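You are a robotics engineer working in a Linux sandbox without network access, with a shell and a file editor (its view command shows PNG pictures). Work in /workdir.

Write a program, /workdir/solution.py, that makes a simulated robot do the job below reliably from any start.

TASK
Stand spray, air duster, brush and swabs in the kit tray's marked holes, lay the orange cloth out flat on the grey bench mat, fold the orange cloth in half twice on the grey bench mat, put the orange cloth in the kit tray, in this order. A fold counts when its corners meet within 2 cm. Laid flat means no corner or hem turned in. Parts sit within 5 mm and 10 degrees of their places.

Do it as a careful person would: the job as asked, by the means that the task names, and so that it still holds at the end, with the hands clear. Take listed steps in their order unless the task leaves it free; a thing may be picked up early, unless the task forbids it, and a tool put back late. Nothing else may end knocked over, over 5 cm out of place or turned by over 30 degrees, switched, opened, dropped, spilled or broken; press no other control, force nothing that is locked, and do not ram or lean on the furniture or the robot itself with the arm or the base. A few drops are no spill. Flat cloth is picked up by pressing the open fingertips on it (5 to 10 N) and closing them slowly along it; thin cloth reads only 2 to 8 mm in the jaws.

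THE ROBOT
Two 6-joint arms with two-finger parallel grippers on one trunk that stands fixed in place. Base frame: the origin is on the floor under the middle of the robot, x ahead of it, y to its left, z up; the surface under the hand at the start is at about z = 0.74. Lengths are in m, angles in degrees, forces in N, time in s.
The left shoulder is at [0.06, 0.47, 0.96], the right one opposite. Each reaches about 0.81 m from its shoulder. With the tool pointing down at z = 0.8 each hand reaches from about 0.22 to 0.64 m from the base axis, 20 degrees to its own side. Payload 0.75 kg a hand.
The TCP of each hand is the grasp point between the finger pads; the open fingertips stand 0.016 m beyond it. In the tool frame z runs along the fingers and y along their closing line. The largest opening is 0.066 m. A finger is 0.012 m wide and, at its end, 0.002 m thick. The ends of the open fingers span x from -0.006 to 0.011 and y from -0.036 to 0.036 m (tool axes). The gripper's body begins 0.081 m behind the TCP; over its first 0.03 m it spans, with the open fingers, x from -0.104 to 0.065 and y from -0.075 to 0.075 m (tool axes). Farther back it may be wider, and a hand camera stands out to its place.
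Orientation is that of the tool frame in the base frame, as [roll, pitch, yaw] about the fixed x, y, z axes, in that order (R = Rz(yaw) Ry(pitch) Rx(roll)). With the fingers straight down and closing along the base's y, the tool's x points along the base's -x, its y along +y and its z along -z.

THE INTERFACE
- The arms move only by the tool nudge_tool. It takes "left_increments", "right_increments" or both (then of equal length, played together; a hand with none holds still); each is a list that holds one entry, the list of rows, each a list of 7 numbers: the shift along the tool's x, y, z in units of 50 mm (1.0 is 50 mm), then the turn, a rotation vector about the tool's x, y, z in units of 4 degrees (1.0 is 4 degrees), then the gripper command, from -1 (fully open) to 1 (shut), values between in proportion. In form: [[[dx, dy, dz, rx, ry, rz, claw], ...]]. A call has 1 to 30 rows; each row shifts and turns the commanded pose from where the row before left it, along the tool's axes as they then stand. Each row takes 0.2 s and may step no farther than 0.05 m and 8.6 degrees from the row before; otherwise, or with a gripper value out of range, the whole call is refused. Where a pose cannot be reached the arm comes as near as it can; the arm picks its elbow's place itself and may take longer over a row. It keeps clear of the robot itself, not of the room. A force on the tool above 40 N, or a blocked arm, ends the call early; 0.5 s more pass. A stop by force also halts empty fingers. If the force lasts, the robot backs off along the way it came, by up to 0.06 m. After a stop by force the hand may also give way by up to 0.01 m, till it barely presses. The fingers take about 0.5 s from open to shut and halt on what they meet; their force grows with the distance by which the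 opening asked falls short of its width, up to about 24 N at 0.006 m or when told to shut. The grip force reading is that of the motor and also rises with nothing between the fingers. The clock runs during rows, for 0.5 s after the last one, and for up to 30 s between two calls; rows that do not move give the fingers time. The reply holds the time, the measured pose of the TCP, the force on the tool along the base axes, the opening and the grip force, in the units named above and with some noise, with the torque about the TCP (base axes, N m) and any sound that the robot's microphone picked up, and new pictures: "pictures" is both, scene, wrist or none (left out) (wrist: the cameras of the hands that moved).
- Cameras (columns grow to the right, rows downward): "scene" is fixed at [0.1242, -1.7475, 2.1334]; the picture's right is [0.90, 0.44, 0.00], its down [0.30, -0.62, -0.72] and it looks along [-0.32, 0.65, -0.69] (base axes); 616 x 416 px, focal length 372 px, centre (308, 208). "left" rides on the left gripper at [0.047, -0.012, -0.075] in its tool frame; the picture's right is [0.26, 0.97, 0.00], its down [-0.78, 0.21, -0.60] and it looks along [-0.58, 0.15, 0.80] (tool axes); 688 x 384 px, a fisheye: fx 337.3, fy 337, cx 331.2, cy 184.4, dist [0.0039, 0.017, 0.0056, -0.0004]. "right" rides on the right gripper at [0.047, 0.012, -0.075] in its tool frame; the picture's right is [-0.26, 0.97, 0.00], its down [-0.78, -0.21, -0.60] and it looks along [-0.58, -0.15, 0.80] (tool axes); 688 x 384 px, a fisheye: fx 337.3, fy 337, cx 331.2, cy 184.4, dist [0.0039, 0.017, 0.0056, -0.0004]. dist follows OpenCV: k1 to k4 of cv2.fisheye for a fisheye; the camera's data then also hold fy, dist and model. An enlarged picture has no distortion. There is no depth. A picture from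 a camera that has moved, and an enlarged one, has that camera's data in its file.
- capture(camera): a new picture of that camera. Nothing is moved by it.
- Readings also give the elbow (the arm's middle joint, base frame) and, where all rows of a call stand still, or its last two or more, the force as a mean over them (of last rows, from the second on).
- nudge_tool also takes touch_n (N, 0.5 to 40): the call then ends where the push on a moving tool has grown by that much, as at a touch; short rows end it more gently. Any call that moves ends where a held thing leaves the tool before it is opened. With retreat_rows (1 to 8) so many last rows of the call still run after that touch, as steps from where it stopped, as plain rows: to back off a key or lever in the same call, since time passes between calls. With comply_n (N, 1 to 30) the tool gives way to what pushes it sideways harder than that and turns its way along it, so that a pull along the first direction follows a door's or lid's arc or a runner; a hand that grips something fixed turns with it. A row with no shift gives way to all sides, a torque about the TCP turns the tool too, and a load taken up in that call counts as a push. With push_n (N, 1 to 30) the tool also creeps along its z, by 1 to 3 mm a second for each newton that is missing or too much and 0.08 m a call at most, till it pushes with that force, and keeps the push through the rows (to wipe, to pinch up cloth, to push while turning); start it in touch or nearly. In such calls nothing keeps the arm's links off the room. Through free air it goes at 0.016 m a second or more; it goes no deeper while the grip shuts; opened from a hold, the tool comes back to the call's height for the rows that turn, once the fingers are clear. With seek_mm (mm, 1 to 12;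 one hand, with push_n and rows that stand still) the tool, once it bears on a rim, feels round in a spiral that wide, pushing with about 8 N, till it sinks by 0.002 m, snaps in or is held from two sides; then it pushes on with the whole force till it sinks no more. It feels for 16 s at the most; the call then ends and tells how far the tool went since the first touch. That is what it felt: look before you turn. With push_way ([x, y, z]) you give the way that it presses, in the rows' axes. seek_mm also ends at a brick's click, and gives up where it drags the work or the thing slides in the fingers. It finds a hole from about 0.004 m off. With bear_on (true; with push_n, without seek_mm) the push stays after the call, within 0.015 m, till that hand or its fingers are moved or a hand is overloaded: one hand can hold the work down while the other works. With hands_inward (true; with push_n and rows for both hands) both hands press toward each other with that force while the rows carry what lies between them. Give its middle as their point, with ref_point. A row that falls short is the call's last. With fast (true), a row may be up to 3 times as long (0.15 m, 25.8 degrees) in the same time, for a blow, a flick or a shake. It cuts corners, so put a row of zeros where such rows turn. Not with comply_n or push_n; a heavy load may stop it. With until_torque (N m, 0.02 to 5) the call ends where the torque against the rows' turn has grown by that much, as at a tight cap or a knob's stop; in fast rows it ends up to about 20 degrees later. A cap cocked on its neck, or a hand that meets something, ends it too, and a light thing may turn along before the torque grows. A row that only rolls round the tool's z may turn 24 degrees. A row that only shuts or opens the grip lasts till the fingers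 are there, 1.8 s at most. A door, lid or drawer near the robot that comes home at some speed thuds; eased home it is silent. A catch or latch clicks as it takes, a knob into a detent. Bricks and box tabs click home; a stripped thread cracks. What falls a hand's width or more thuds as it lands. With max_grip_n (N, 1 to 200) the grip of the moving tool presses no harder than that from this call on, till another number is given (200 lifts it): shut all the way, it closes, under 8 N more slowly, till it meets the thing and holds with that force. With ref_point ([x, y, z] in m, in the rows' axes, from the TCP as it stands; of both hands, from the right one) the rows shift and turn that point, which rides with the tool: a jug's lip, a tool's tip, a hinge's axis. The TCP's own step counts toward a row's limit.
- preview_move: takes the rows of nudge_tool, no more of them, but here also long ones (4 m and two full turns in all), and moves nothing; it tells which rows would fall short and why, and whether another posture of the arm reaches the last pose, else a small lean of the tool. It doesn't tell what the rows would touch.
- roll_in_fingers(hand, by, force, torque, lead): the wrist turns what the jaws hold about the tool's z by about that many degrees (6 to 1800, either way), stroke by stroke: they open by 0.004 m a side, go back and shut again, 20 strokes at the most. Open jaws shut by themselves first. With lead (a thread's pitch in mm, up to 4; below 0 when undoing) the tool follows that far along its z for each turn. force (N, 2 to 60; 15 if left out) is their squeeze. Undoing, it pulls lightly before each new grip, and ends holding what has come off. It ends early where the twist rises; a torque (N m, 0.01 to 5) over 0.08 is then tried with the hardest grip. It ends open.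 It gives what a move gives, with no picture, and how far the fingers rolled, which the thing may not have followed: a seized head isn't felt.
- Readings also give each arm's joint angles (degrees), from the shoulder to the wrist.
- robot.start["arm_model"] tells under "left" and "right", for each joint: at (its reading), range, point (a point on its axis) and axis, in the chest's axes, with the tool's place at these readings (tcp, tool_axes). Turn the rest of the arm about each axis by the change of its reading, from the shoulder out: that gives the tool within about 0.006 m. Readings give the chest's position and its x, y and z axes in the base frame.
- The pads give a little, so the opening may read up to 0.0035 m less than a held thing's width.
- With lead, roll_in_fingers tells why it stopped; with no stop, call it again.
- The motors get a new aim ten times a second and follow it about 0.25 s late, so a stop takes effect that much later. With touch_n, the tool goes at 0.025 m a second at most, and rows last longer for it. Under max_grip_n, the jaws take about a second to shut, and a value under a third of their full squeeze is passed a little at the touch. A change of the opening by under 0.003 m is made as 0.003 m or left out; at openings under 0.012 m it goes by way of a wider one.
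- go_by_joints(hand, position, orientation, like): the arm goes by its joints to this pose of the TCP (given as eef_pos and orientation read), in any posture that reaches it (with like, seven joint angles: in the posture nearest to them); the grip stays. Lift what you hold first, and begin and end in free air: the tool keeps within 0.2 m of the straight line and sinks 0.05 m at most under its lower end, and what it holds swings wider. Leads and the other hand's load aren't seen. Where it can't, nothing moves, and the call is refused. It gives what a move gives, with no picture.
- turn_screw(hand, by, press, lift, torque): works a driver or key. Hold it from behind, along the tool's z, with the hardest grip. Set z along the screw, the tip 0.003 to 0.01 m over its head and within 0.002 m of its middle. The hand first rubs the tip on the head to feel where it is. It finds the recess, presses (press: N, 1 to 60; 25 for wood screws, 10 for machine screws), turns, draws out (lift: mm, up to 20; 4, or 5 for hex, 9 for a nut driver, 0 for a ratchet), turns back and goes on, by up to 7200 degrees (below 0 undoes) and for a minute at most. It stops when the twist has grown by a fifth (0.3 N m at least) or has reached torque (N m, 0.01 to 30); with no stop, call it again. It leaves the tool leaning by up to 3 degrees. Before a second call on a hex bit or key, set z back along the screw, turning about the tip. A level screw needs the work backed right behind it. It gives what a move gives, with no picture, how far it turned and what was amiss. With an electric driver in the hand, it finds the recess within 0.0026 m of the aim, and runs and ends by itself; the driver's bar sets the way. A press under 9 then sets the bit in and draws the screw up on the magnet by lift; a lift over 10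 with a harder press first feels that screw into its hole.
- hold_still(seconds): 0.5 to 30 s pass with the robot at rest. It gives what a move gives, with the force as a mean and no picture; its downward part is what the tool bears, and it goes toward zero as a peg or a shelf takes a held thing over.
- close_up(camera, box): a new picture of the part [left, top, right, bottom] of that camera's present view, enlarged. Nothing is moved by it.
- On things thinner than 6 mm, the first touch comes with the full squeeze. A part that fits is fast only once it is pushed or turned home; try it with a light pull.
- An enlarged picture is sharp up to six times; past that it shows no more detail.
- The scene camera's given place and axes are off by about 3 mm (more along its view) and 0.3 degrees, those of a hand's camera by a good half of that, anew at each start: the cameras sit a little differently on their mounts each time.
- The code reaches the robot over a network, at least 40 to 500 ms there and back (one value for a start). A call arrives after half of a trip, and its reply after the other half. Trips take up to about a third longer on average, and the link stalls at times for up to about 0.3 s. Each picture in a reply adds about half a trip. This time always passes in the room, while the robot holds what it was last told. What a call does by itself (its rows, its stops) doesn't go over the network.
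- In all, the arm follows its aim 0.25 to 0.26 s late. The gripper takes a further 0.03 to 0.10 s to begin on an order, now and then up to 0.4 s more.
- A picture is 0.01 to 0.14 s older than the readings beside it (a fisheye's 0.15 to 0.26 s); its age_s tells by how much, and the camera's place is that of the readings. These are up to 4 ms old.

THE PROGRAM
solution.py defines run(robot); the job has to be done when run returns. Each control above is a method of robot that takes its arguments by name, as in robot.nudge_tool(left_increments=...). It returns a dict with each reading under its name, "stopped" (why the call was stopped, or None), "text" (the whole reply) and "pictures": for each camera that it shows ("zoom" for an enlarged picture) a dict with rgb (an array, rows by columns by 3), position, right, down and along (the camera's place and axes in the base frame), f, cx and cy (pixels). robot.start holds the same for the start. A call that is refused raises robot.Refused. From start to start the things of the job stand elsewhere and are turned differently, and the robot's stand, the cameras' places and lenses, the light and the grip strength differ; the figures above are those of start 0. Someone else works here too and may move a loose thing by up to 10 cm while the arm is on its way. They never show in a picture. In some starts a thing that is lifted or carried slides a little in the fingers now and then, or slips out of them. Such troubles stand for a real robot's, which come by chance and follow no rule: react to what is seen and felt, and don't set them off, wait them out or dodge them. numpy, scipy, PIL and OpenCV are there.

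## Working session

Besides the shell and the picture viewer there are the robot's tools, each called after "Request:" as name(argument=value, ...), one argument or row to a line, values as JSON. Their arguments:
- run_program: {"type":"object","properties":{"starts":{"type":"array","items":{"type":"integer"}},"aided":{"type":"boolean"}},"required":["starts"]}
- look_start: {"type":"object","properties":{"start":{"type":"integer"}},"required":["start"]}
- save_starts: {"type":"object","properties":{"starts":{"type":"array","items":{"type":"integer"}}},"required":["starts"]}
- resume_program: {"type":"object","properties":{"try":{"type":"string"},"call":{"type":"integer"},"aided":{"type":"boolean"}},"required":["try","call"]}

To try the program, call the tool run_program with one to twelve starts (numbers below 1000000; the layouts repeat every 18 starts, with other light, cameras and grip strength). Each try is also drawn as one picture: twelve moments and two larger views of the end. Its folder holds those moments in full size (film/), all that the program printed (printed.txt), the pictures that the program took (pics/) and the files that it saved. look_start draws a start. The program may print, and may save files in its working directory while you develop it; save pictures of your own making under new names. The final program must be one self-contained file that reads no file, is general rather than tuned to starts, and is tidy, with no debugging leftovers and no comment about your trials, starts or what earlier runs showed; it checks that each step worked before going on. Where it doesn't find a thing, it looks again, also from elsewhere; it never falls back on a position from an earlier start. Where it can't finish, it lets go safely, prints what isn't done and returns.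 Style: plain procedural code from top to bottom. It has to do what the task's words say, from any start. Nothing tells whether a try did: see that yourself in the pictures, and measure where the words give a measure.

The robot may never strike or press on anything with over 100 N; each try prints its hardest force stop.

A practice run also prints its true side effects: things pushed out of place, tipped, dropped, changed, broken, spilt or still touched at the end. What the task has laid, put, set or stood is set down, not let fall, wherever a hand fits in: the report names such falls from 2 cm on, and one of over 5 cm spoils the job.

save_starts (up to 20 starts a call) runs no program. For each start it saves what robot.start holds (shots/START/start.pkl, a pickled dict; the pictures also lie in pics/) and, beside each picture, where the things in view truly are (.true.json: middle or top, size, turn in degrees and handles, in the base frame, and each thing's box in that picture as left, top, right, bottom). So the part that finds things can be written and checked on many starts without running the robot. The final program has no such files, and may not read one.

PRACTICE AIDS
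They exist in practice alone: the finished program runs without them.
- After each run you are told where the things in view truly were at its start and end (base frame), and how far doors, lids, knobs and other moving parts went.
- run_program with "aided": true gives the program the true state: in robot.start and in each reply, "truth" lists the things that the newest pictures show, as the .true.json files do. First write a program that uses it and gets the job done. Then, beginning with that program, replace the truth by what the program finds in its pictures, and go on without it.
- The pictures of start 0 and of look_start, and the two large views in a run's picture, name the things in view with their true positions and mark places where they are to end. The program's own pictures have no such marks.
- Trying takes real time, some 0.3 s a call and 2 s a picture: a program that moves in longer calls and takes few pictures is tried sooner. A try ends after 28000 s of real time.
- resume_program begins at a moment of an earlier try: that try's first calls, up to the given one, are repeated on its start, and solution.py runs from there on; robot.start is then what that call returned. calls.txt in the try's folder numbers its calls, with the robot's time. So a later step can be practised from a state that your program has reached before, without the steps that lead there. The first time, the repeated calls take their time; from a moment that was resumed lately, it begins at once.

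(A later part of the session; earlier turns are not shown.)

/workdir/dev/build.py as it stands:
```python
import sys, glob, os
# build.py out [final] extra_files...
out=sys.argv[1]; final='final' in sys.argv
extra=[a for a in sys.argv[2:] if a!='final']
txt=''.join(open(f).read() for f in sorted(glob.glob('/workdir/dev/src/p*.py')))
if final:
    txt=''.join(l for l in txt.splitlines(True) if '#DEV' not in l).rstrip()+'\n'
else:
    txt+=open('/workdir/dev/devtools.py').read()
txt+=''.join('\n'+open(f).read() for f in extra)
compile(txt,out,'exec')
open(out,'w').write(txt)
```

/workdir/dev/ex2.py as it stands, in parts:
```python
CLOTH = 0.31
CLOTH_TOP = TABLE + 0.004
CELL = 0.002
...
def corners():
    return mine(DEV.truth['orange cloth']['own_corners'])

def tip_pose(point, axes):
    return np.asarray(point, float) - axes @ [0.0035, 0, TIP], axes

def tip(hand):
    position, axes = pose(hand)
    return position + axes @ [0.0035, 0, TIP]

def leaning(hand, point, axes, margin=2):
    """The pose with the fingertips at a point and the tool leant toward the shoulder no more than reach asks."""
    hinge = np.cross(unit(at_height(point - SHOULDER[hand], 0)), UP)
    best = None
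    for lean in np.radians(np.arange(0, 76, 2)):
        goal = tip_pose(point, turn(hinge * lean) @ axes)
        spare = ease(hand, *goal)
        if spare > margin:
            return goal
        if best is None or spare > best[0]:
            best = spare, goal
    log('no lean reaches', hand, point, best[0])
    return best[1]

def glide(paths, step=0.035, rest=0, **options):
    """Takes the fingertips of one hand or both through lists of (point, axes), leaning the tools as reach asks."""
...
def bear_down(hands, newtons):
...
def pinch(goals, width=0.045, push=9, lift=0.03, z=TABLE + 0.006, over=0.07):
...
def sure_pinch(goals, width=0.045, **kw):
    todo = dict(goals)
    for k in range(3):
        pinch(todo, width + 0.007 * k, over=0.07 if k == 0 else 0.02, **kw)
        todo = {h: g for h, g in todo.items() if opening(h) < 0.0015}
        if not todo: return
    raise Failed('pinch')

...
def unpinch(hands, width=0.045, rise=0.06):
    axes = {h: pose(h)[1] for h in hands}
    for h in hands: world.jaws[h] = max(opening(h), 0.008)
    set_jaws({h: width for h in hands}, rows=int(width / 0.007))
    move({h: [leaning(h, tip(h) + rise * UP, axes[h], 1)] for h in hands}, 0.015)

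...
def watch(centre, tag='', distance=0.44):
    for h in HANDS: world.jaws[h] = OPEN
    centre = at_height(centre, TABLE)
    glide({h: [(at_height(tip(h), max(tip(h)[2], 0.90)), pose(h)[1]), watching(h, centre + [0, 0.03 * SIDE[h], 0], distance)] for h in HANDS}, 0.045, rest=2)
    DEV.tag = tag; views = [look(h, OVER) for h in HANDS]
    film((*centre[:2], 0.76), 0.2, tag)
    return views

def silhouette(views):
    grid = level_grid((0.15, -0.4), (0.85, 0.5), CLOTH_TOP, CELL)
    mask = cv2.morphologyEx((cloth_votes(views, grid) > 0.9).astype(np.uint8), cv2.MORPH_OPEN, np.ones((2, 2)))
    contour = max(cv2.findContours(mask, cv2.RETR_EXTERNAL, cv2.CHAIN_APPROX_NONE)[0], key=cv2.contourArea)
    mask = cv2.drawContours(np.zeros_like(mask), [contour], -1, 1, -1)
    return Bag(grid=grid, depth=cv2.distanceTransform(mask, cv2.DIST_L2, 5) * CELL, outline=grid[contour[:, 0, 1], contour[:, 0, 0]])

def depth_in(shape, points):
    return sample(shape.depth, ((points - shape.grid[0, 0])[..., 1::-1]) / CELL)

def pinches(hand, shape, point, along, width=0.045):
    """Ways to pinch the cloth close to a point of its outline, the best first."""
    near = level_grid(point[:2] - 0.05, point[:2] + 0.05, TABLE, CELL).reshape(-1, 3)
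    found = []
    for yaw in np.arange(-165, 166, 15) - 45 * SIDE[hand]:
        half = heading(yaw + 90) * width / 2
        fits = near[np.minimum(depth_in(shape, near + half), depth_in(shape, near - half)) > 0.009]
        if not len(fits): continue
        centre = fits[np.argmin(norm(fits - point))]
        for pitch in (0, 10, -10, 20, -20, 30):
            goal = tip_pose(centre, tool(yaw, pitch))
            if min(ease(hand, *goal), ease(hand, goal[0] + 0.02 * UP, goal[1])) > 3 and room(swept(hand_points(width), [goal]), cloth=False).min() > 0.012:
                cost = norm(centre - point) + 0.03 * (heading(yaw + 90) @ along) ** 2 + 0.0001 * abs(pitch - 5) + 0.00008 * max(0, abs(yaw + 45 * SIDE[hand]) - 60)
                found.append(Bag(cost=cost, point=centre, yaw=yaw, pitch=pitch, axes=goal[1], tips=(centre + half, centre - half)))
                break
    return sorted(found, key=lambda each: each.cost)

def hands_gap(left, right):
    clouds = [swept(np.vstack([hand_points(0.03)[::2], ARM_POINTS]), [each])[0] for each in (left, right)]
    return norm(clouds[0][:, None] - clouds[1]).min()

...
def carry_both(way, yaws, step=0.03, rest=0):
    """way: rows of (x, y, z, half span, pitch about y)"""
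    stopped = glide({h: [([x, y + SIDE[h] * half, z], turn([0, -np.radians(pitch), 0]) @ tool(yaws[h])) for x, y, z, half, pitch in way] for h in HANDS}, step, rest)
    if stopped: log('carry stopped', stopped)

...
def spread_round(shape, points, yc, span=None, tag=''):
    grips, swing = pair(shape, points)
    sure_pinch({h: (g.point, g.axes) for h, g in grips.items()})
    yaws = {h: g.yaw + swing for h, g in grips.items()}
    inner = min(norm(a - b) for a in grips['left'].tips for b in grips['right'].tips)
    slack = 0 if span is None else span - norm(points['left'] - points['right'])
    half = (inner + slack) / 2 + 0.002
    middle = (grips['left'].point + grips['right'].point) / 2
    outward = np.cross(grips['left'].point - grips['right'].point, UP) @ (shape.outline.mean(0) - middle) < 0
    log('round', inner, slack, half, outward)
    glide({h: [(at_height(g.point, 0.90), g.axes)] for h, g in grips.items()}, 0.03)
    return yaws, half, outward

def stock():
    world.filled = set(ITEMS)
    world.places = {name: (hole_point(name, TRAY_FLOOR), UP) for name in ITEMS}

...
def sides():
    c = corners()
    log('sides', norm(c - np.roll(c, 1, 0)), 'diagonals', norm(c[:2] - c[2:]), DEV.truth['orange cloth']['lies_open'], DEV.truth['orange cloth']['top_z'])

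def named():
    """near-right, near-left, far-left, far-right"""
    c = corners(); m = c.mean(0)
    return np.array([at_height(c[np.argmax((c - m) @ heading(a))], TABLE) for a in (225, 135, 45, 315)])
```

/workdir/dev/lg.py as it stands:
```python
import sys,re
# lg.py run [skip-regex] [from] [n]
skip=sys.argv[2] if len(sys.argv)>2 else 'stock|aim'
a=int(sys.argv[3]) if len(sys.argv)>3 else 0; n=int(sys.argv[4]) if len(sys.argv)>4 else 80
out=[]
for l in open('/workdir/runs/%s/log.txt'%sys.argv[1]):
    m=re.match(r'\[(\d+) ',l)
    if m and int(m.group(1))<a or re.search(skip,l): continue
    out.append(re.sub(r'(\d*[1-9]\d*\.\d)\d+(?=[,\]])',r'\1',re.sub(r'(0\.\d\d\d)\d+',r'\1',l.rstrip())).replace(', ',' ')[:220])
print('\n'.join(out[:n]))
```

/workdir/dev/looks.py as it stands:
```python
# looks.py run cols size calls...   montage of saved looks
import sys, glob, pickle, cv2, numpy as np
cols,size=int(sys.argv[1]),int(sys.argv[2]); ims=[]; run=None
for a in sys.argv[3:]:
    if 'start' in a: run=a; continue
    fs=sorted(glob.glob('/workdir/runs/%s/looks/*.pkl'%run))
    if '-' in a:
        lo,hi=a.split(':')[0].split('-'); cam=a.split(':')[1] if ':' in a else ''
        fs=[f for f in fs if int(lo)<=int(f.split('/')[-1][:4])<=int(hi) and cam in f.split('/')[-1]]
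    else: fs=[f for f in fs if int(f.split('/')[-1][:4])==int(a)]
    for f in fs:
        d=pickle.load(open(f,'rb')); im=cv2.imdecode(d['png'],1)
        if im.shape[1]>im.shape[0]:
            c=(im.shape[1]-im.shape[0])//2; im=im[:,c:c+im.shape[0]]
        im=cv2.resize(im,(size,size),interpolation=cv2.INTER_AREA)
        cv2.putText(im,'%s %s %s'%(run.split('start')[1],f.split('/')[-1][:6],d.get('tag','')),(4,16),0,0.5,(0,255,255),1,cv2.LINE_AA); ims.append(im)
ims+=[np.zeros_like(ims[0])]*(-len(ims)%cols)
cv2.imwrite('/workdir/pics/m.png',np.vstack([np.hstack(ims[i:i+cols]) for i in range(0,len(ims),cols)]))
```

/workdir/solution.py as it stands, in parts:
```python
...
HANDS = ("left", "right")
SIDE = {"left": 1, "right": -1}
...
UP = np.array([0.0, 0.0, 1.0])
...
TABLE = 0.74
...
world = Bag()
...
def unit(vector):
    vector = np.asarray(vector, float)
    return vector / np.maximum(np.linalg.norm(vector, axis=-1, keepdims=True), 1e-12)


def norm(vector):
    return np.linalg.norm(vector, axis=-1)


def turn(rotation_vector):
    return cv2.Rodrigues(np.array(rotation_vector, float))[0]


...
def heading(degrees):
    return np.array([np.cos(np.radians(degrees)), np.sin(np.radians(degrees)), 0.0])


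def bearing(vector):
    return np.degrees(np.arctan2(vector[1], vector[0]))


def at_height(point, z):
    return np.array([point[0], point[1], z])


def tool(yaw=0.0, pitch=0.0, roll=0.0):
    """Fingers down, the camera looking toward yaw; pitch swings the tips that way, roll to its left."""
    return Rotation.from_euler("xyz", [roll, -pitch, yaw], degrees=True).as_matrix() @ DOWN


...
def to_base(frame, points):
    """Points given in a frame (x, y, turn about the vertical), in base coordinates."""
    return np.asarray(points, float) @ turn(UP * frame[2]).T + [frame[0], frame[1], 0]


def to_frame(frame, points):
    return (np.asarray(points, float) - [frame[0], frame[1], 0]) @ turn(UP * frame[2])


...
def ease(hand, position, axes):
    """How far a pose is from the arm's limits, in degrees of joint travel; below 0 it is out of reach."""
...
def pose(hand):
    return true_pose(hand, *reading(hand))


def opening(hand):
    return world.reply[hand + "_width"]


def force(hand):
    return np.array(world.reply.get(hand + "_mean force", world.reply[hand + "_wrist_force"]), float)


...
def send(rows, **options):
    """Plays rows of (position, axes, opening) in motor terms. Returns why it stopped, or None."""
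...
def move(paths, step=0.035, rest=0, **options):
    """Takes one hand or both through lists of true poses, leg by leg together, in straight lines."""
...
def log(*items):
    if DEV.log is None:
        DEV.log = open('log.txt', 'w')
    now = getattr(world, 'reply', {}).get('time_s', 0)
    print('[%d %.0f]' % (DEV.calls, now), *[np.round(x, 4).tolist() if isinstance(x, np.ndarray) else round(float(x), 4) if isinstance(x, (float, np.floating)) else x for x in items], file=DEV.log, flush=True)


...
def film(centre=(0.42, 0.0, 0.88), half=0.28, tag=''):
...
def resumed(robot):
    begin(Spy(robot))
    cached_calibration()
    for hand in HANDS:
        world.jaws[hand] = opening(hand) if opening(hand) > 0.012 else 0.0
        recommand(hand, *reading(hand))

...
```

Request:
resume_program(
  try="028_start4",
  call=246,
  aided=true,
)

```text
start 4: the program ran to its end; ended at 370 s after 30 calls; force stops 0; side effects: none; picture: runs/029_start4/film.png
truly, at the start (base frame, m): screen spray bottle middle [0.259, 0.098, 0.795], turned 136.0 degrees; air duster can middle [0.602, 0.207, 0.802], turned -110.0 degrees; keyboard brush middle [0.29, 0.163, 0.788], turned -58.0 degrees; swab tube middle [0.378, 0.142, 0.783], turned -144.0 degrees; orange cloth middle [0.449, -0.031, 0.759], its own corners [[0.348, 0.009, 0.767], [0.433, -0.053, 0.743], [0.527, -0.183, 0.748], [0.535, 0.1, 0.745]], 38% lying open; grey bench mat top [0.484, -0.048, 0.74], turned -90.0 degrees; kit tray top [0.315, -0.29, 0.744], turned -90.0 degrees; kit tray middle [0.355, -0.29, 0.757], turned -90.0 degrees
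truly, at the end (base frame, m): screen spray bottle middle [0.473, -0.211, 0.799], turned 98.0 degrees; air duster can middle [0.471, -0.267, 0.806], turned -105.0 degrees; keyboard brush middle [0.471, -0.323, 0.792], turned -67.0 degrees; swab tube middle [0.471, -0.371, 0.787], turned -132.0 degrees; orange cloth middle [0.411, 0.037, 0.745], its own corners [[0.282, -0.114, 0.745], [0.546, -0.132, 0.743], [0.57, 0.185, 0.745], [0.274, 0.197, 0.743]], 90% lying open; grey bench mat top [0.484, -0.048, 0.74], turned -90.0 degrees; kit tray top [0.315, -0.29, 0.744], turned -90.0 degrees; kit tray middle [0.355, -0.29, 0.757], turned -90.0 degrees
```

```bash
cd /workdir; python3 dev/lg.py 029_start4 xxx 0 40 | cut -c1-220; python3 dev/looks.py 3 500 029_start4 5-200; tail -5 runs/029_start4/calls.txt
```

```text
[6 324] before cloth [[0.266 -0.109 0.745] [0.545 -0.133 0.743] [0.602 0.152 0.745] [0.294 0.195 0.743]] 0.96 0.759
[6 324] pair [(array([0.324 0.18  0.74 ]) np.int64(-90) 0) (array([ 0.3  -0.1   0.74]) np.int64(90) 0)] 4.8991
[11 332] STOP stopped in row 3 (left hand): the held thing left the tool; the commanded pose is now the measured one
[13 337] pinch left 0.045 [-1.8 2.6 3.8 np.float64(9.2)] [0.3 2.0 4.2 4.4 0.003] lifted 0.003
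[13 337] pinch right 0.045 [-3.0 -3.1 1.4 np.float64(8.9)] [2.3 -3.0 1.3 3.9 0.004] lifted 0.004
[13 337] round 0.280 0.008 0.146 False
[16 343] hang cloth [[0.592 -0.11 1.0] [0.599 -0.13 0.788] [0.59 0.183 0.777] [0.6 0.199 1.0]] 0.09 1.061
[18 347] laid cloth [[0.288 -0.117 0.752] [0.549 -0.135 0.743] [0.574 0.182 0.744] [0.293 0.197 0.75]] 0.88 0.778
[29 370] round3 cloth [[0.285 -0.116 0.745] [0.549 -0.135 0.743] [0.574 0.182 0.745] [0.278 0.195 0.743]] 0.9 0.767
[29 370] sides [0.311 0.264 0.317 0.296] diagonals [0.415 0.426] 0.9 0.767
272 365.0 s nudge_tool
273 369.5 s nudge_tool
274 369.6 s close_up
275 369.8 s close_up
276 370.1 s close_up
```

View /workdir/pics/m.png

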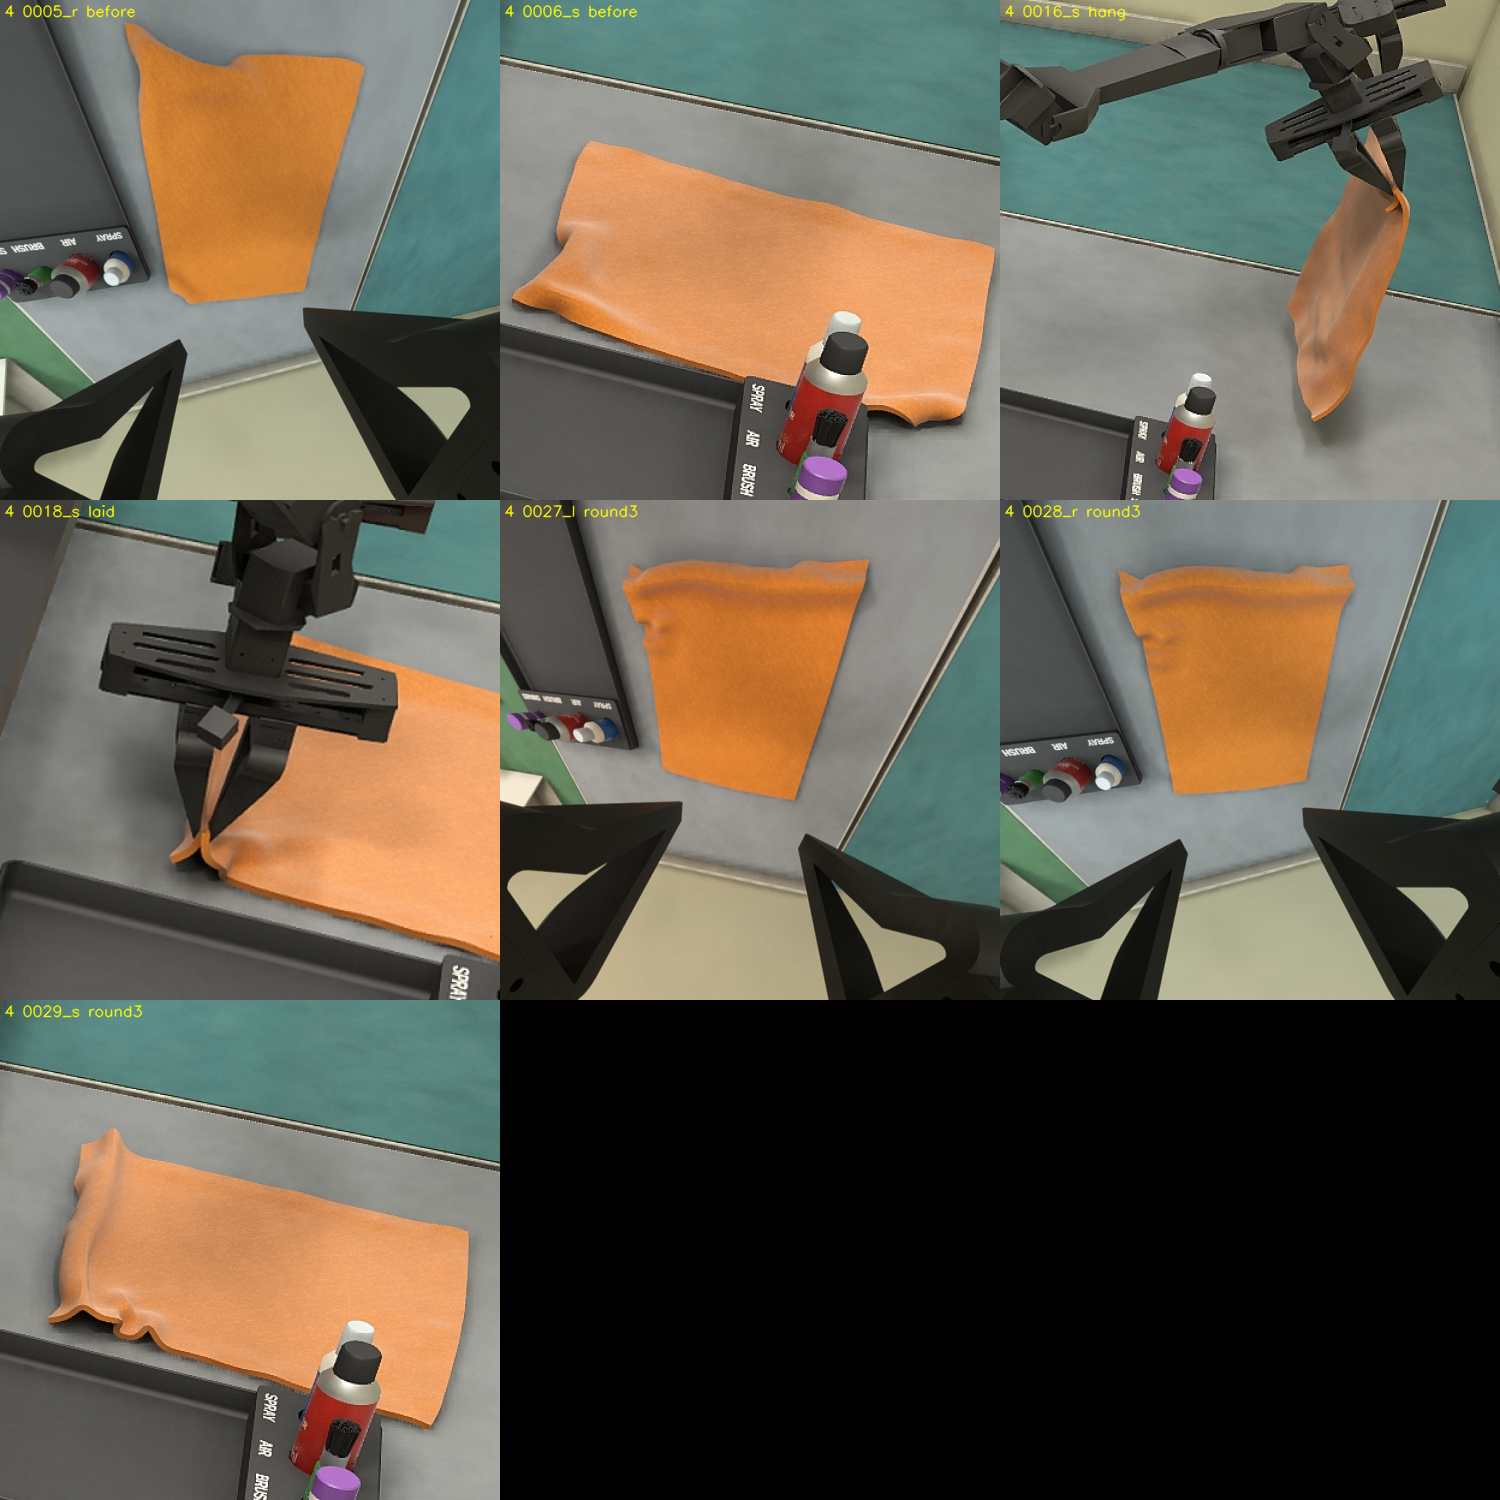

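```bash
cd /workdir
python3 - <<'EOF'
s=open('dev/ex2.py').read()
s=s.replace("CLOTH = 0.31\n","CLOTH = 0.315\n")
s+='''
def carry2(frame, way, holds, step=0.03, rest=0):
    """way: rows of (u, z, half span, pitch) in a frame; holds: the tools' axes in that frame"""
    spin = turn(UP * frame[2])
    stopped = glide({h: [(to_base(frame, [u, SIDE[h] * half, z]), spin @ turn([0, -np.radians(pitch), 0]) @ holds[h]) for u, z, half, pitch in way] for h in HANDS}, step, rest)
    if stopped: log('carry stopped', stopped)

def smooth_off(outward, width=0.05, push=4, drag=0.045):
    move({h: [tip_pose(at_height(tip(h), TABLE + 0.006), pose(h)[1])] for h in HANDS}, 0.012)
    bear_down(HANDS, push)
    for k in range(3):
        w = min(opening(h) for h in HANDS)
        shares = np.arange(1, 9) / 8
        if not send({h: [(world.command[h][0] + outward * drag * s, world.command[h][1], 0.01 + (width - 0.01) * s) for s in shares] for h in HANDS}): break
    for h in HANDS: log('smoothed', tip(h), force(h))
    glide({h: [(tip(h) + 0.06 * UP, pose(h)[1])] for h in HANDS}, 0.02)

def fold_once(frame):
    q = named(); mids = {'right': (q[0] + q[3]) / 2, 'left': (q[1] + q[2]) / 2}
    e = unit(mids['left'] - mids['right']); yaw = bearing(e) - 90
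    half = CLOTH / 2 - 0.018
    holds = {h: tool(-90 * SIDE[h], 12) for h in HANDS}
    sure_pinch({h: (mids[h] - e * SIDE[h] * 0.018, turn(UP * np.radians(yaw)) @ holds[h]) for h in HANDS}, 0.05)
    here = (*q.mean(0)[:2], np.radians(yaw))
    carry2(here, [(0, 0.84, half, 0), (0, 0.91, half, 0)], holds, 0.025)
    carry2(frame, [(0.08, 0.91, half, 0)], holds, rest=3)
    film((0.48, 0, 0.85), 0.2, tag='hang1')
    carry2(frame, [(0.05, 0.875, half, 0), (-0.055, 0.785, half, 0), (-0.11, 0.76, half, 0)], holds, 0.025)
    unpinch(HANDS, 0.035)

def fold_twice(frame1, frame):
    c = corners(); local = to_frame(frame1, c); order = np.argsort(local[:, 1])
    ends = at_height(c[order[2:]].mean(0), TABLE), at_height(c[order[:2]].mean(0), TABLE)
    along = unit(ends[0] - ends[1]); out = np.cross(along, UP); middle = (ends[0] + ends[1]) / 2
    shape = silhouette(watch((0.40, 0.06), 'fold1'))
    line = middle + np.arange(-0.2, 0.05, 0.001)[:, None] * out
    inside = line[depth_in(shape, line) > 0]; folded, opened = inside[0], inside[-1]
    log('strip', folded, opened, norm(folded - opened))
    yaw = bearing(along); W = 0.052
    holds = {'left': tool(-90, 35), 'right': tool(0, 20, 3)}
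    spin = turn(UP * np.radians(yaw))
    points = {'left': folded + out * 0.02, 'right': opened - out * (W / 2 - 0.008)}
    goals = {h: (points[h], spin @ holds[h]) for h in HANDS}
    log('gap', hands_gap(*[tip_pose(*goals[h]) for h in HANDS]), [ease(h, *tip_pose(*goals[h])) for h in HANDS])
    pinch(goals, W, push=8, z=TABLE + 0.016)
    film(middle, 0.15, tag='gripped')
    half = (norm(points['left'] - points['right']) - W / 2 + 0.006) / 2
    here = (*((points['left'] + points['right']) / 2)[:2], np.radians(yaw))
    carry2(here, [(0, 0.84, half, 0), (0, 0.92, half, 0)], holds, 0.025)
    carry2(frame, [(0.08, 0.92, half, 0)], holds, rest=3)
    film((0.48, 0, 0.85), 0.15, tag='hang2')
    carry2(frame, [(0.05, 0.885, half, 0), (-0.055, 0.795, half, -10), (-0.11, 0.772, half, -15)], holds, 0.025)
    film((0.38, 0, 0.78), 0.15, tag='laid2')
    unpinch(HANDS, 0.035)
'''
open('dev/ex2.py','w').write(s)
EOF
cat > dev/e14.py <<'EOF'
def steps():
    stock(); yc = 0.04
    smooth_off(heading(180))
    watch((0.42, yc), 'flat'); sides()
    frame1 = (0.44, 0.04, np.radians(-40))
    fold_once(frame1)
    film((0.40, 0.06, 0.76), 0.2, 'fold1')
    fold_twice(frame1, (0.42, 0.0, 0.0))
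    watch((0.39, 0.0), 'fold2', 0.32)

def run(robot):
    resumed(robot)
    try:
        steps()
    except Failed as e:
        print('FAILED', e)
EOF
python3 dev/build.py solution.py dev/ex2.py dev/e14.py; sed -n 260,266p runs/029_start4/calls.txt
```

```text
260 336.8 s nudge_tool
261 338.8 s nudge_tool
262 342.6 s nudge_tool
263 342.7 s close_up
264 347.1 s nudge_tool
265 347.2 s close_up
266 348.3 s nudge_tool
```

Request:
resume_program(
  try="029_start4",
  call=263,
  aided=true,
)

```text
start 4: the program ran to its end; ended at 369 s after 14 calls; force stops 0; side effects: kit cloth is still touched; picture: runs/030_start4/film.png
truly, at the start (base frame, m): screen spray bottle middle [0.259, 0.098, 0.795], turned 136.0 degrees; air duster can middle [0.602, 0.207, 0.802], turned -110.0 degrees; keyboard brush middle [0.29, 0.163, 0.788], turned -58.0 degrees; swab tube middle [0.378, 0.142, 0.783], turned -144.0 degrees; orange cloth middle [0.449, -0.031, 0.759], its own corners [[0.348, 0.009, 0.767], [0.433, -0.053, 0.743], [0.527, -0.183, 0.748], [0.535, 0.1, 0.745]], 38% lying open; grey bench mat top [0.484, -0.048, 0.74], turned -90.0 degrees; kit tray top [0.315, -0.29, 0.744], turned -90.0 degrees; kit tray middle [0.355, -0.29, 0.757], turned -90.0 degrees
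truly, at the end (base frame, m): screen spray bottle middle [0.473, -0.211, 0.799], turned 98.0 degrees; air duster can middle [0.471, -0.267, 0.806], turned -105.0 degrees; keyboard brush middle [0.471, -0.323, 0.792], turned -67.0 degrees; swab tube middle [0.471, -0.371, 0.787], turned -132.0 degrees; orange cloth middle [0.582, 0.034, 0.751], its own corners [[0.545, -0.111, 0.761], [0.607, -0.127, 0.743], [0.604, 0.188, 0.743], [0.541, 0.197, 0.755]], 37% lying open; kit tray top [0.315, -0.29, 0.744], turned -90.0 degrees; kit tray middle [0.355, -0.29, 0.757], turned -90.0 degrees
FAILED hover
```

```bash
cd /workdir; python3 dev/lg.py 030_start4 xxx 0 40 | cut -c1-220; python3 dev/looks.py 5 380 030_start4 0-200; tail -5 runs/030_start4/calls.txt
```

```text
[4 353] smoothed [0.570 0.193 0.757] [11.0 -3.1 9.9]
[4 353] smoothed [0.571 -0.108 0.759] [11.4 5.6 11.6]
[9 361] flat cloth [[0.548 -0.114 0.761] [0.61 -0.13 0.743] [0.608 0.185 0.743] [0.545 0.194 0.755]] 0.37 0.776
[9 361] sides [0.308 0.066 0.315 0.064] diagonals [0.305 0.330] 0.37 0.776
[11 366] TEXT right hand out of reach approached as far as the arm can: row 2 (row 2: joint 2 at its end (1 is at the shoulder); short by 0.004 m and 1.0 degrees)
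273 361.2 s close_up
274 366.3 s nudge_tool
275 367.5 s nudge_tool
276 368.3 s go_by_joints
277 369.1 s go_by_joints
```

View /workdir/pics/m.png

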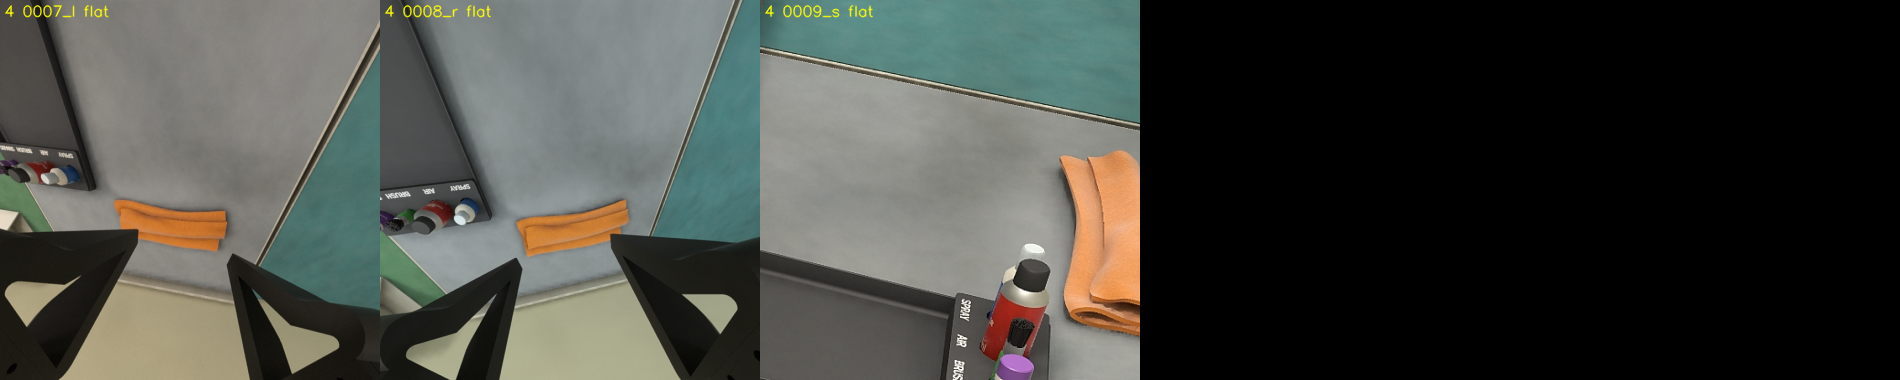

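Request:
resume_program(
  try="029_start4",
  call=264,
  aided=true,
)

```text
start 4: the program ran to its end; ended at 447 s after 72 calls; force stops 0; side effects: none; picture: runs/031_start4/film.png
truly, at the start (base frame, m): screen spray bottle middle [0.259, 0.098, 0.795], turned 136.0 degrees; air duster can middle [0.602, 0.207, 0.802], turned -110.0 degrees; keyboard brush middle [0.29, 0.163, 0.788], turned -58.0 degrees; swab tube middle [0.378, 0.142, 0.783], turned -144.0 degrees; orange cloth middle [0.449, -0.031, 0.759], its own corners [[0.348, 0.009, 0.767], [0.433, -0.053, 0.743], [0.527, -0.183, 0.748], [0.535, 0.1, 0.745]], 38% lying open; grey bench mat top [0.484, -0.048, 0.74], turned -90.0 degrees; kit tray top [0.315, -0.29, 0.744], turned -90.0 degrees; kit tray middle [0.355, -0.29, 0.757], turned -90.0 degrees
truly, at the end (base frame, m): screen spray bottle middle [0.473, -0.211, 0.799], turned 98.0 degrees; air duster can middle [0.471, -0.267, 0.806], turned -105.0 degrees; keyboard brush middle [0.471, -0.323, 0.792], turned -67.0 degrees; swab tube middle [0.471, -0.371, 0.787], turned -132.0 degrees; orange cloth middle [0.409, 0.047, 0.755], its own corners [[0.431, -0.059, 0.743], [0.404, -0.051, 0.746], [0.531, 0.056, 0.753], [0.542, 0.078, 0.743]], 31% lying open; grey bench mat top [0.484, -0.048, 0.74], turned -90.0 degrees; kit tray top [0.315, -0.29, 0.744], turned -90.0 degrees; kit tray middle [0.355, -0.29, 0.757], turned -90.0 degrees
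```

```bash
cd /workdir; python3 dev/lg.py 031_start4 xxx 0 40 | cut -c1-220; python3 dev/looks.py 5 380 031_start4 0-200; tail -5 runs/031_start4/calls.txt
```

```text
[4 350] TEXT left hand out of reach approached as far as the arm can: row 8 (row 8: the arm would meet the robot's body; short by 0.004 m and 0.0 degrees)
[7 354] TEXT left hand out of reach approached as far as the arm can: row 3 (row 3: the arm would meet the robot's body; short by 0.007 m and 0.0 degrees)
[10 357] TEXT left hand out of reach approached as far as the arm can: row 2 (row 2: the arm would meet the robot's body; short by 0.005 m and 0.0 degrees)
[12 361] smoothed [0.265 0.188 0.743] [-0.7 0.3 8.0]
[12 361] smoothed [0.264 -0.114 0.740] [1.2 0.8 7.8]
[17 367] flat cloth [[0.267 -0.118 0.743] [0.54 -0.13 0.743] [0.544 0.187 0.745] [0.241 0.194 0.743]] 0.94 0.759
[17 367] sides [0.313 0.273 0.317 0.303] diagonals [0.412 0.440] 0.94 0.759
[23 376] STOP stopped in row 7 (left hand): the held thing left the tool; the commanded pose is now the measured one
[28 384] pinch left 0.05 [-1.3 1.6 4.7 np.float64(11.8)] [2.0 -0.0 4.5 10.9 0.004] lifted 0.004
[28 384] pinch right 0.05 [-2.9 -3.0 1.7 np.float64(9.6)] [0.5 -1.5 1.6 7.6 0.004] lifted 0.004
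[31 389] hang1 cloth [[0.41 -0.124 0.743] [0.402 -0.132 0.783] [0.623 0.086 0.77] [0.618 0.114 0.767]] 0.13 0.921
[35 396] fold1 cloth [[0.377 -0.104 0.743] [0.344 -0.096 0.743] [0.565 0.13 0.752] [0.569 0.148 0.744]] 0.52 0.758
[39 402] fold1 cloth [[0.377 -0.104 0.743] [0.344 -0.096 0.743] [0.565 0.13 0.752] [0.569 0.148 0.744]] 0.52 0.758
[39 402] strip [0.356 0.112 0.74] [0.476 0.008 0.74] 0.159
[39 402] gap 0.062 [np.float64(-7.004947996227655) np.float64(10.685)]
[39 402] no lean reaches left [0.371 0.099 0.826] 1.7097
[51 430] pinch left 0.052 [2.9 -3.0 8.6 np.float64(6.4)] [3.6 -3.8 8.9 5.3 0.004] lifted 0.003
[51 430] pinch right 0.052 [0.4 -0.4 3.2 np.float64(6.6)] [-10.0 9.2 4.3 7.9 0.006] lifted 0.006
[52 430] gripped cloth [[0.379 -0.101 0.743] [0.345 -0.09 0.745] [0.559 0.122 0.755] [0.566 0.139 0.743]] 0.47 0.785
[52 430] no lean reaches left [0.377 0.094 0.805] 1.6801
[52 430] no lean reaches left [0.379 0.093 0.84] 1.6693
[53 430] TEXT left hand out of reach approached as far as the arm can: row 6 (row 6: the arm can't take that pose from this posture; short by 0.013 m and 4.0 degrees)
[55 434] carry stopped out of reach
[56 434] TEXT left hand out of reach approached as far as the arm can: row 3 (row 3: joint 4 at its end (1 is at the shoulder); short by 0.009 m and 5.0 degrees)
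[58 437] carry stopped out of reach
[59 437] hang2 cloth [[0.434 -0.062 0.743] [0.407 -0.054 0.744] [0.537 0.057 0.758] [0.546 0.076 0.743]] 0.29 0.864
[60 437] TEXT left hand out of reach approached as far as the arm can: row 1 (row 1: joint 4 at its end (1 is at the shoulder); short by 0.006 m and 3.0 degrees)
[62 439] carry stopped out of reach
[63 439] laid2 cloth [[0.434 -0.062 0.743] [0.407 -0.053 0.746] [0.534 0.053 0.753] [0.544 0.075 0.743]] 0.29 0.858
[64 441] no lean reaches left [0.391 0.089 0.905] -7.7418
[65 443] no lean reaches left [0.390 0.091 0.9] -6.0624
[65 443] no lean reaches left [0.399 0.087 0.914] 0.208
[66 443] TEXT left hand out of reach approached as far as the arm can: row 6 (row 6: the arm can't take that pose from this posture; short by 0.006 m and 5.0 degrees)
[71 446] fold2 cloth [[0.434 -0.062 0.743] [0.407 -0.054 0.746] [0.534 0.053 0.753] [0.545 0.075 0.743]] 0.31 0.801
332 445.5 s go_by_joints
333 446.4 s go_by_joints
334 446.5 s close_up
335 446.8 s close_up
336 447.0 s close_up
```

View /workdir/pics/m.png

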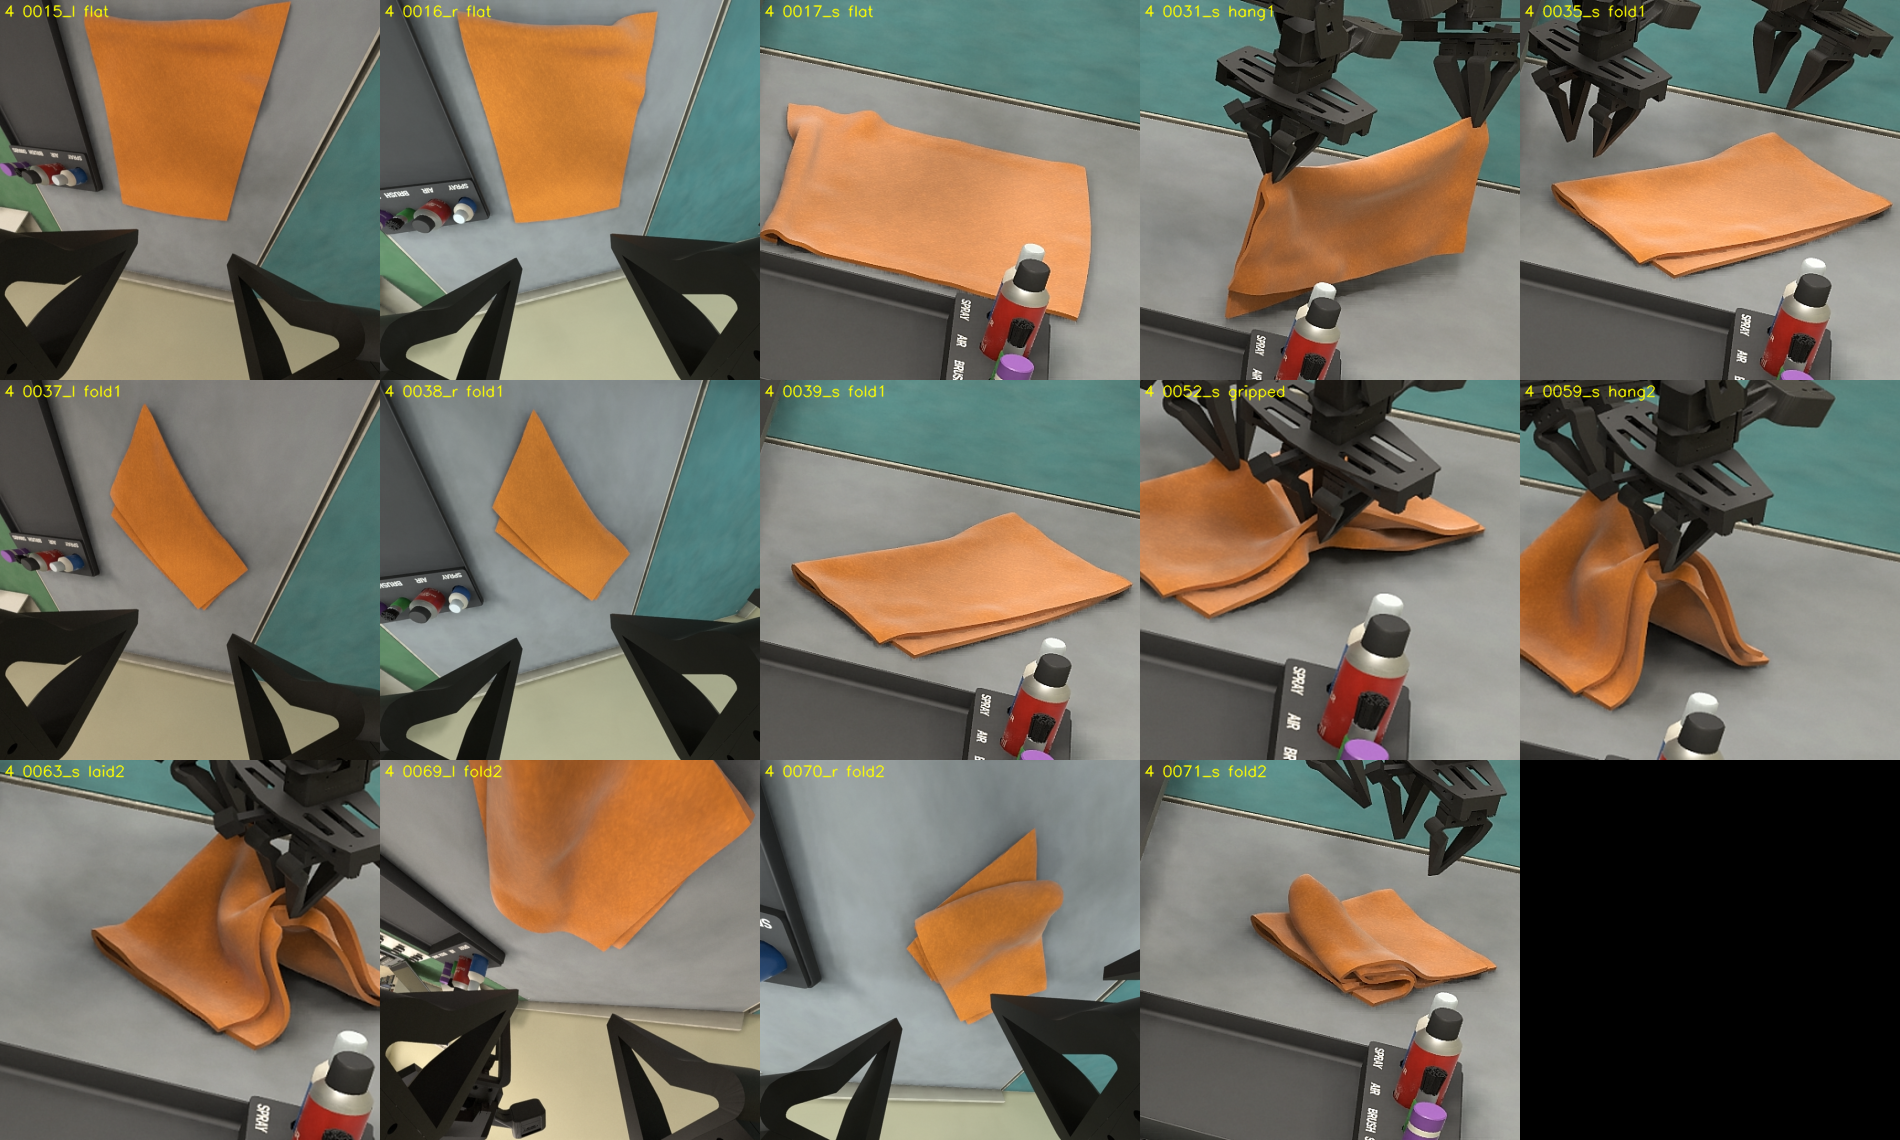

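```bash
cd /workdir
python3 - <<'EOF'
s=open('dev/ex2.py').read()
s=s.replace("for lean in np.radians(np.arange(0, 76, 2)):","for lean in np.radians(sorted(range(-30, 76, 2), key=lambda angle: abs(angle - 0.1))):")
s=s.replace("0.03 * (heading(yaw + 90) @ along) ** 2","0.03 * (heading(yaw + 90) @ inward) ** 2")
s=s.replace("    found = []\n    for yaw in","    inward = unit(at_height(near[(depth_in(shape, near) > 0) & (norm(near - point) < 0.05)].mean(0) - point, 0))\n    found = []\n    for yaw in")
s=s.replace("half = (inner + slack) / 2 + 0.002","half = (inner + slack) / 2 + 0.005")
old=s[s.index('def smooth_off'):s.index('def fold_once')]
new='''def smooth_off(outward, width=0.05, push=4, extra=0.008):
    move({h: [tip_pose(at_height(tip(h), TABLE + 0.006), pose(h)[1])] for h in HANDS}, 0.012)
    bear_down(HANDS, push)
    shift = {h: sum(way * (abs(pose(h)[1][:, 1] @ way) * width / 2 + extra) for way in (outward, np.array([0, SIDE[h], 0]))) for h in HANDS}
    shares = np.arange(1, 9) / 8
    send({h: [(world.command[h][0] + shift[h] * s, world.command[h][1], 0.006 + (width - 0.006) * max(s - 0.125, 0) / 0.875) for s in shares] for h in HANDS})
    for h in HANDS: log('smoothed', tip(h), force(h))
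    glide({h: [(tip(h) + 0.06 * UP, pose(h)[1])] for h in HANDS}, 0.02)

'''
s=s.replace(old,new)
s=s.replace("half = CLOTH / 2 - 0.018","half = CLOTH / 2 - 0.018 + 0.007")
s=s.replace("holds = {'left': tool(-90, 35), 'right': tool(0, 20, 3)}","holds = {'left': tool(-90, 28), 'right': tool(0, 26, 3)}")
s=s.replace("watch((0.40, 0.06), 'fold1')","watch((0.38, 0.04), 'fold1')")
s=s.replace("[(0, 0.84, half, 0), (0, 0.92, half, 0)]","[(0, 0.84, half, 0), (0, 0.925, half, 0)]")
s=s.replace("carry2(frame, [(0.08, 0.92, half, 0)], holds, rest=3)","holds['right'] = tool(0, 10, 15)\n    carry2(frame, [(0.08, 0.925, half, 0)], holds, rest=3)")
s=s.replace("(-0.055, 0.795, half, -10), (-0.11, 0.772, half, -15)]","(-0.055, 0.795, half, 0), (-0.11, 0.775, half, 0)]")
open('dev/ex2.py','w').write(s)
EOF
cat > dev/e14.py <<'EOF'
def steps():
    stock(); yc = 0.03
    shape = silhouette(watch((0.43, 0.03), 'before'))
    q = named(); o = shape.outline
    a, b = (o[np.argmin(norm(o - q[k]))] for k in (1, 0))
    yaws, half, outward = spread_round(shape, {'left': a, 'right': b}, yc, CLOTH)
    carry_both([(0.45, yc, 1.0, half - 0.01, 0), (0.63, yc, 1.05, half, 30)], yaws, rest=2)
    film((0.55, 0, 0.92), tag='hang')
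    carry_both([(0.58, yc, 1.01, half, 25), (0.43, yc, 0.84, half, 10), (0.36, yc, 0.775, half, 0), (0.315, yc, 0.757, half, 0)], yaws)
    smooth_off(heading(180))
    watch((0.41, yc), 'flat'); sides()
    frame1 = (0.42, yc, 0.0)
    fold_once(frame1)
    fold_twice(frame1, (0.42, 0.0, 0.0))
    watch((0.38, 0.0), 'fold2', 0.32)

def run(robot):
    resumed(robot)
    try:
        steps()
    except Failed as e:
        print('FAILED', e)
EOF
python3 dev/build.py solution.py dev/ex2.py dev/e14.py
```

```text
(no output)
```

Request:
resume_program(
  try="028_start4",
  call=246,
  aided=true,
)

```text
start 4: the program ran to its end; ended at 456 s after 87 calls; force stops 0; side effects: none; picture: runs/032_start4/film.png
truly, at the start (base frame, m): screen spray bottle middle [0.259, 0.098, 0.795], turned 136.0 degrees; air duster can middle [0.602, 0.207, 0.802], turned -110.0 degrees; keyboard brush middle [0.29, 0.163, 0.788], turned -58.0 degrees; swab tube middle [0.378, 0.142, 0.783], turned -144.0 degrees; orange cloth middle [0.449, -0.031, 0.759], its own corners [[0.348, 0.009, 0.767], [0.433, -0.053, 0.743], [0.527, -0.183, 0.748], [0.535, 0.1, 0.745]], 38% lying open; grey bench mat top [0.484, -0.048, 0.74], turned -90.0 degrees; kit tray top [0.315, -0.29, 0.744], turned -90.0 degrees; kit tray middle [0.355, -0.29, 0.757], turned -90.0 degrees
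truly, at the end (base frame, m): screen spray bottle middle [0.473, -0.211, 0.799], turned 98.0 degrees; air duster can middle [0.471, -0.267, 0.806], turned -105.0 degrees; keyboard brush middle [0.471, -0.323, 0.792], turned -67.0 degrees; swab tube middle [0.471, -0.371, 0.787], turned -132.0 degrees; orange cloth middle [0.364, -0.001, 0.753], its own corners [[0.421, -0.077, 0.743], [0.38, -0.09, 0.751], [0.44, -0.087, 0.748], [0.458, -0.065, 0.744]], 29% lying open; grey bench mat top [0.484, -0.048, 0.74], turned -90.0 degrees; kit tray top [0.315, -0.29, 0.744], turned -90.0 degrees; kit tray middle [0.355, -0.29, 0.757], turned -90.0 degrees
```

```bash
cd /workdir; python3 dev/lg.py 032_start4 xxx 0 40 | cut -c1-220; python3 dev/looks.py 5 380 032_start4 7-200; tail -5 runs/032_start4/calls.txt
```

```text
[6 324] before cloth [[0.266 -0.109 0.745] [0.545 -0.133 0.743] [0.602 0.152 0.745] [0.294 0.195 0.743]] 0.96 0.759
[6 324] pair [(array([0.314 0.168 0.74 ]) np.int64(-45) 0) (array([ 0.306 -0.092  0.74 ]) np.int64(45) 0)] 1.7624
[13 338] STOP stopped in row 3 (left hand): the held thing left the tool; the commanded pose is now the measured one
[13 340] pinch left 0.045 [-0.9 2.4 3.9 np.float64(9.4)] [-1.8 0.6 4.0 8.5 0.004] lifted 0.0
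[13 340] pinch right 0.045 [-1.4 -4.1 1.2 np.float64(10.0)] [0.2 -2.8 1.3 10.0 0.006] lifted 0.005
[20 349] pinch left 0.052 [-0.1 -0.1 3.6 np.float64(8.0)] [-3.4 -6.0 3.4 6.9 0.004] lifted 0.004
[20 349] round 0.228 0.011 0.125 False
[23 356] hang cloth [[0.609 -0.109 1.0] [0.615 -0.134 0.826] [0.643 0.159 0.79] [0.599 0.171 1.0]] 0.16 1.066
[30 367] smoothed [0.299 0.175 0.743] [5.8 -4.1 3.6]
[30 367] smoothed [0.294 -0.121 0.741] [3.9 3.8 2.0]
[35 372] flat cloth [[0.261 -0.123 0.745] [0.573 -0.137 0.743] [0.59 0.161 0.747] [0.286 0.187 0.743]] 0.96 0.757
[35 372] sides [0.310 0.312 0.298 0.306] diagonals [0.435 0.432] 0.96 0.757
[45 392] pinch left 0.05 [1.4 -1.9 4.5 np.float64(9.1)] [1.8 -3.1 5.1 10.4 0.005] lifted 0.004
[45 392] pinch right 0.05 [1.2 0.9 1.9 np.float64(7.7)] [0.7 3.1 1.7 8.0 0.006] lifted 0.003
[48 397] hang1 cloth [[0.493 -0.134 0.769] [0.499 -0.132 0.775] [0.521 0.179 0.772] [0.496 0.18 0.765]] 0.1 0.926
[55 413] fold1 cloth [[0.444 -0.134 0.743] [0.452 -0.133 0.746] [0.45 0.182 0.751] [0.449 0.183 0.744]] 0.5 0.773
[55 413] strip [0.302 0.025 0.74] [0.463 0.024 0.74] 0.161
[55 413] gap 0.051 [np.float64(25.832113945057575) np.float64(9.417261076902346)]
[65 425] STOP stopped in row 2 (left hand): the held thing left the tool; the commanded pose is now the measured one
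[66 427] STOP stopped in row 5 (right hand): the held thing left the tool; the commanded pose is now the measured one
[74 436] pinch left 0.052 [2.0 0.9 7.5 np.float64(8.7)] [7.6 0.4 7.7 9.2 0.003] lifted 0.003
[74 436] pinch right 0.052 [0.5 -0.6 3.4 np.float64(9.5)] [-9.2 9.5 5.7 6.3 0.004] lifted 0.004
[75 436] gripped cloth [[0.444 -0.127 0.743] [0.451 -0.118 0.745] [0.452 0.171 0.751] [0.45 0.176 0.744]] 0.46 0.777
[78 443] hang2 cloth [[0.464 -0.064 0.776] [0.475 -0.087 0.805] [0.528 -0.075 0.787] [0.525 -0.051 0.762]] 0.13 0.933
[80 447] laid2 cloth [[0.425 -0.08 0.743] [0.384 -0.093 0.751] [0.443 -0.089 0.745] [0.461 -0.068 0.744]] 0.27 0.791
[86 455] fold2 cloth [[0.424 -0.08 0.743] [0.383 -0.093 0.751] [0.443 -0.09 0.748] [0.461 -0.068 0.744]] 0.29 0.775
329 450.4 s nudge_tool
330 454.9 s nudge_tool
331 455.0 s close_up
332 455.2 s close_up
333 455.5 s close_up
```

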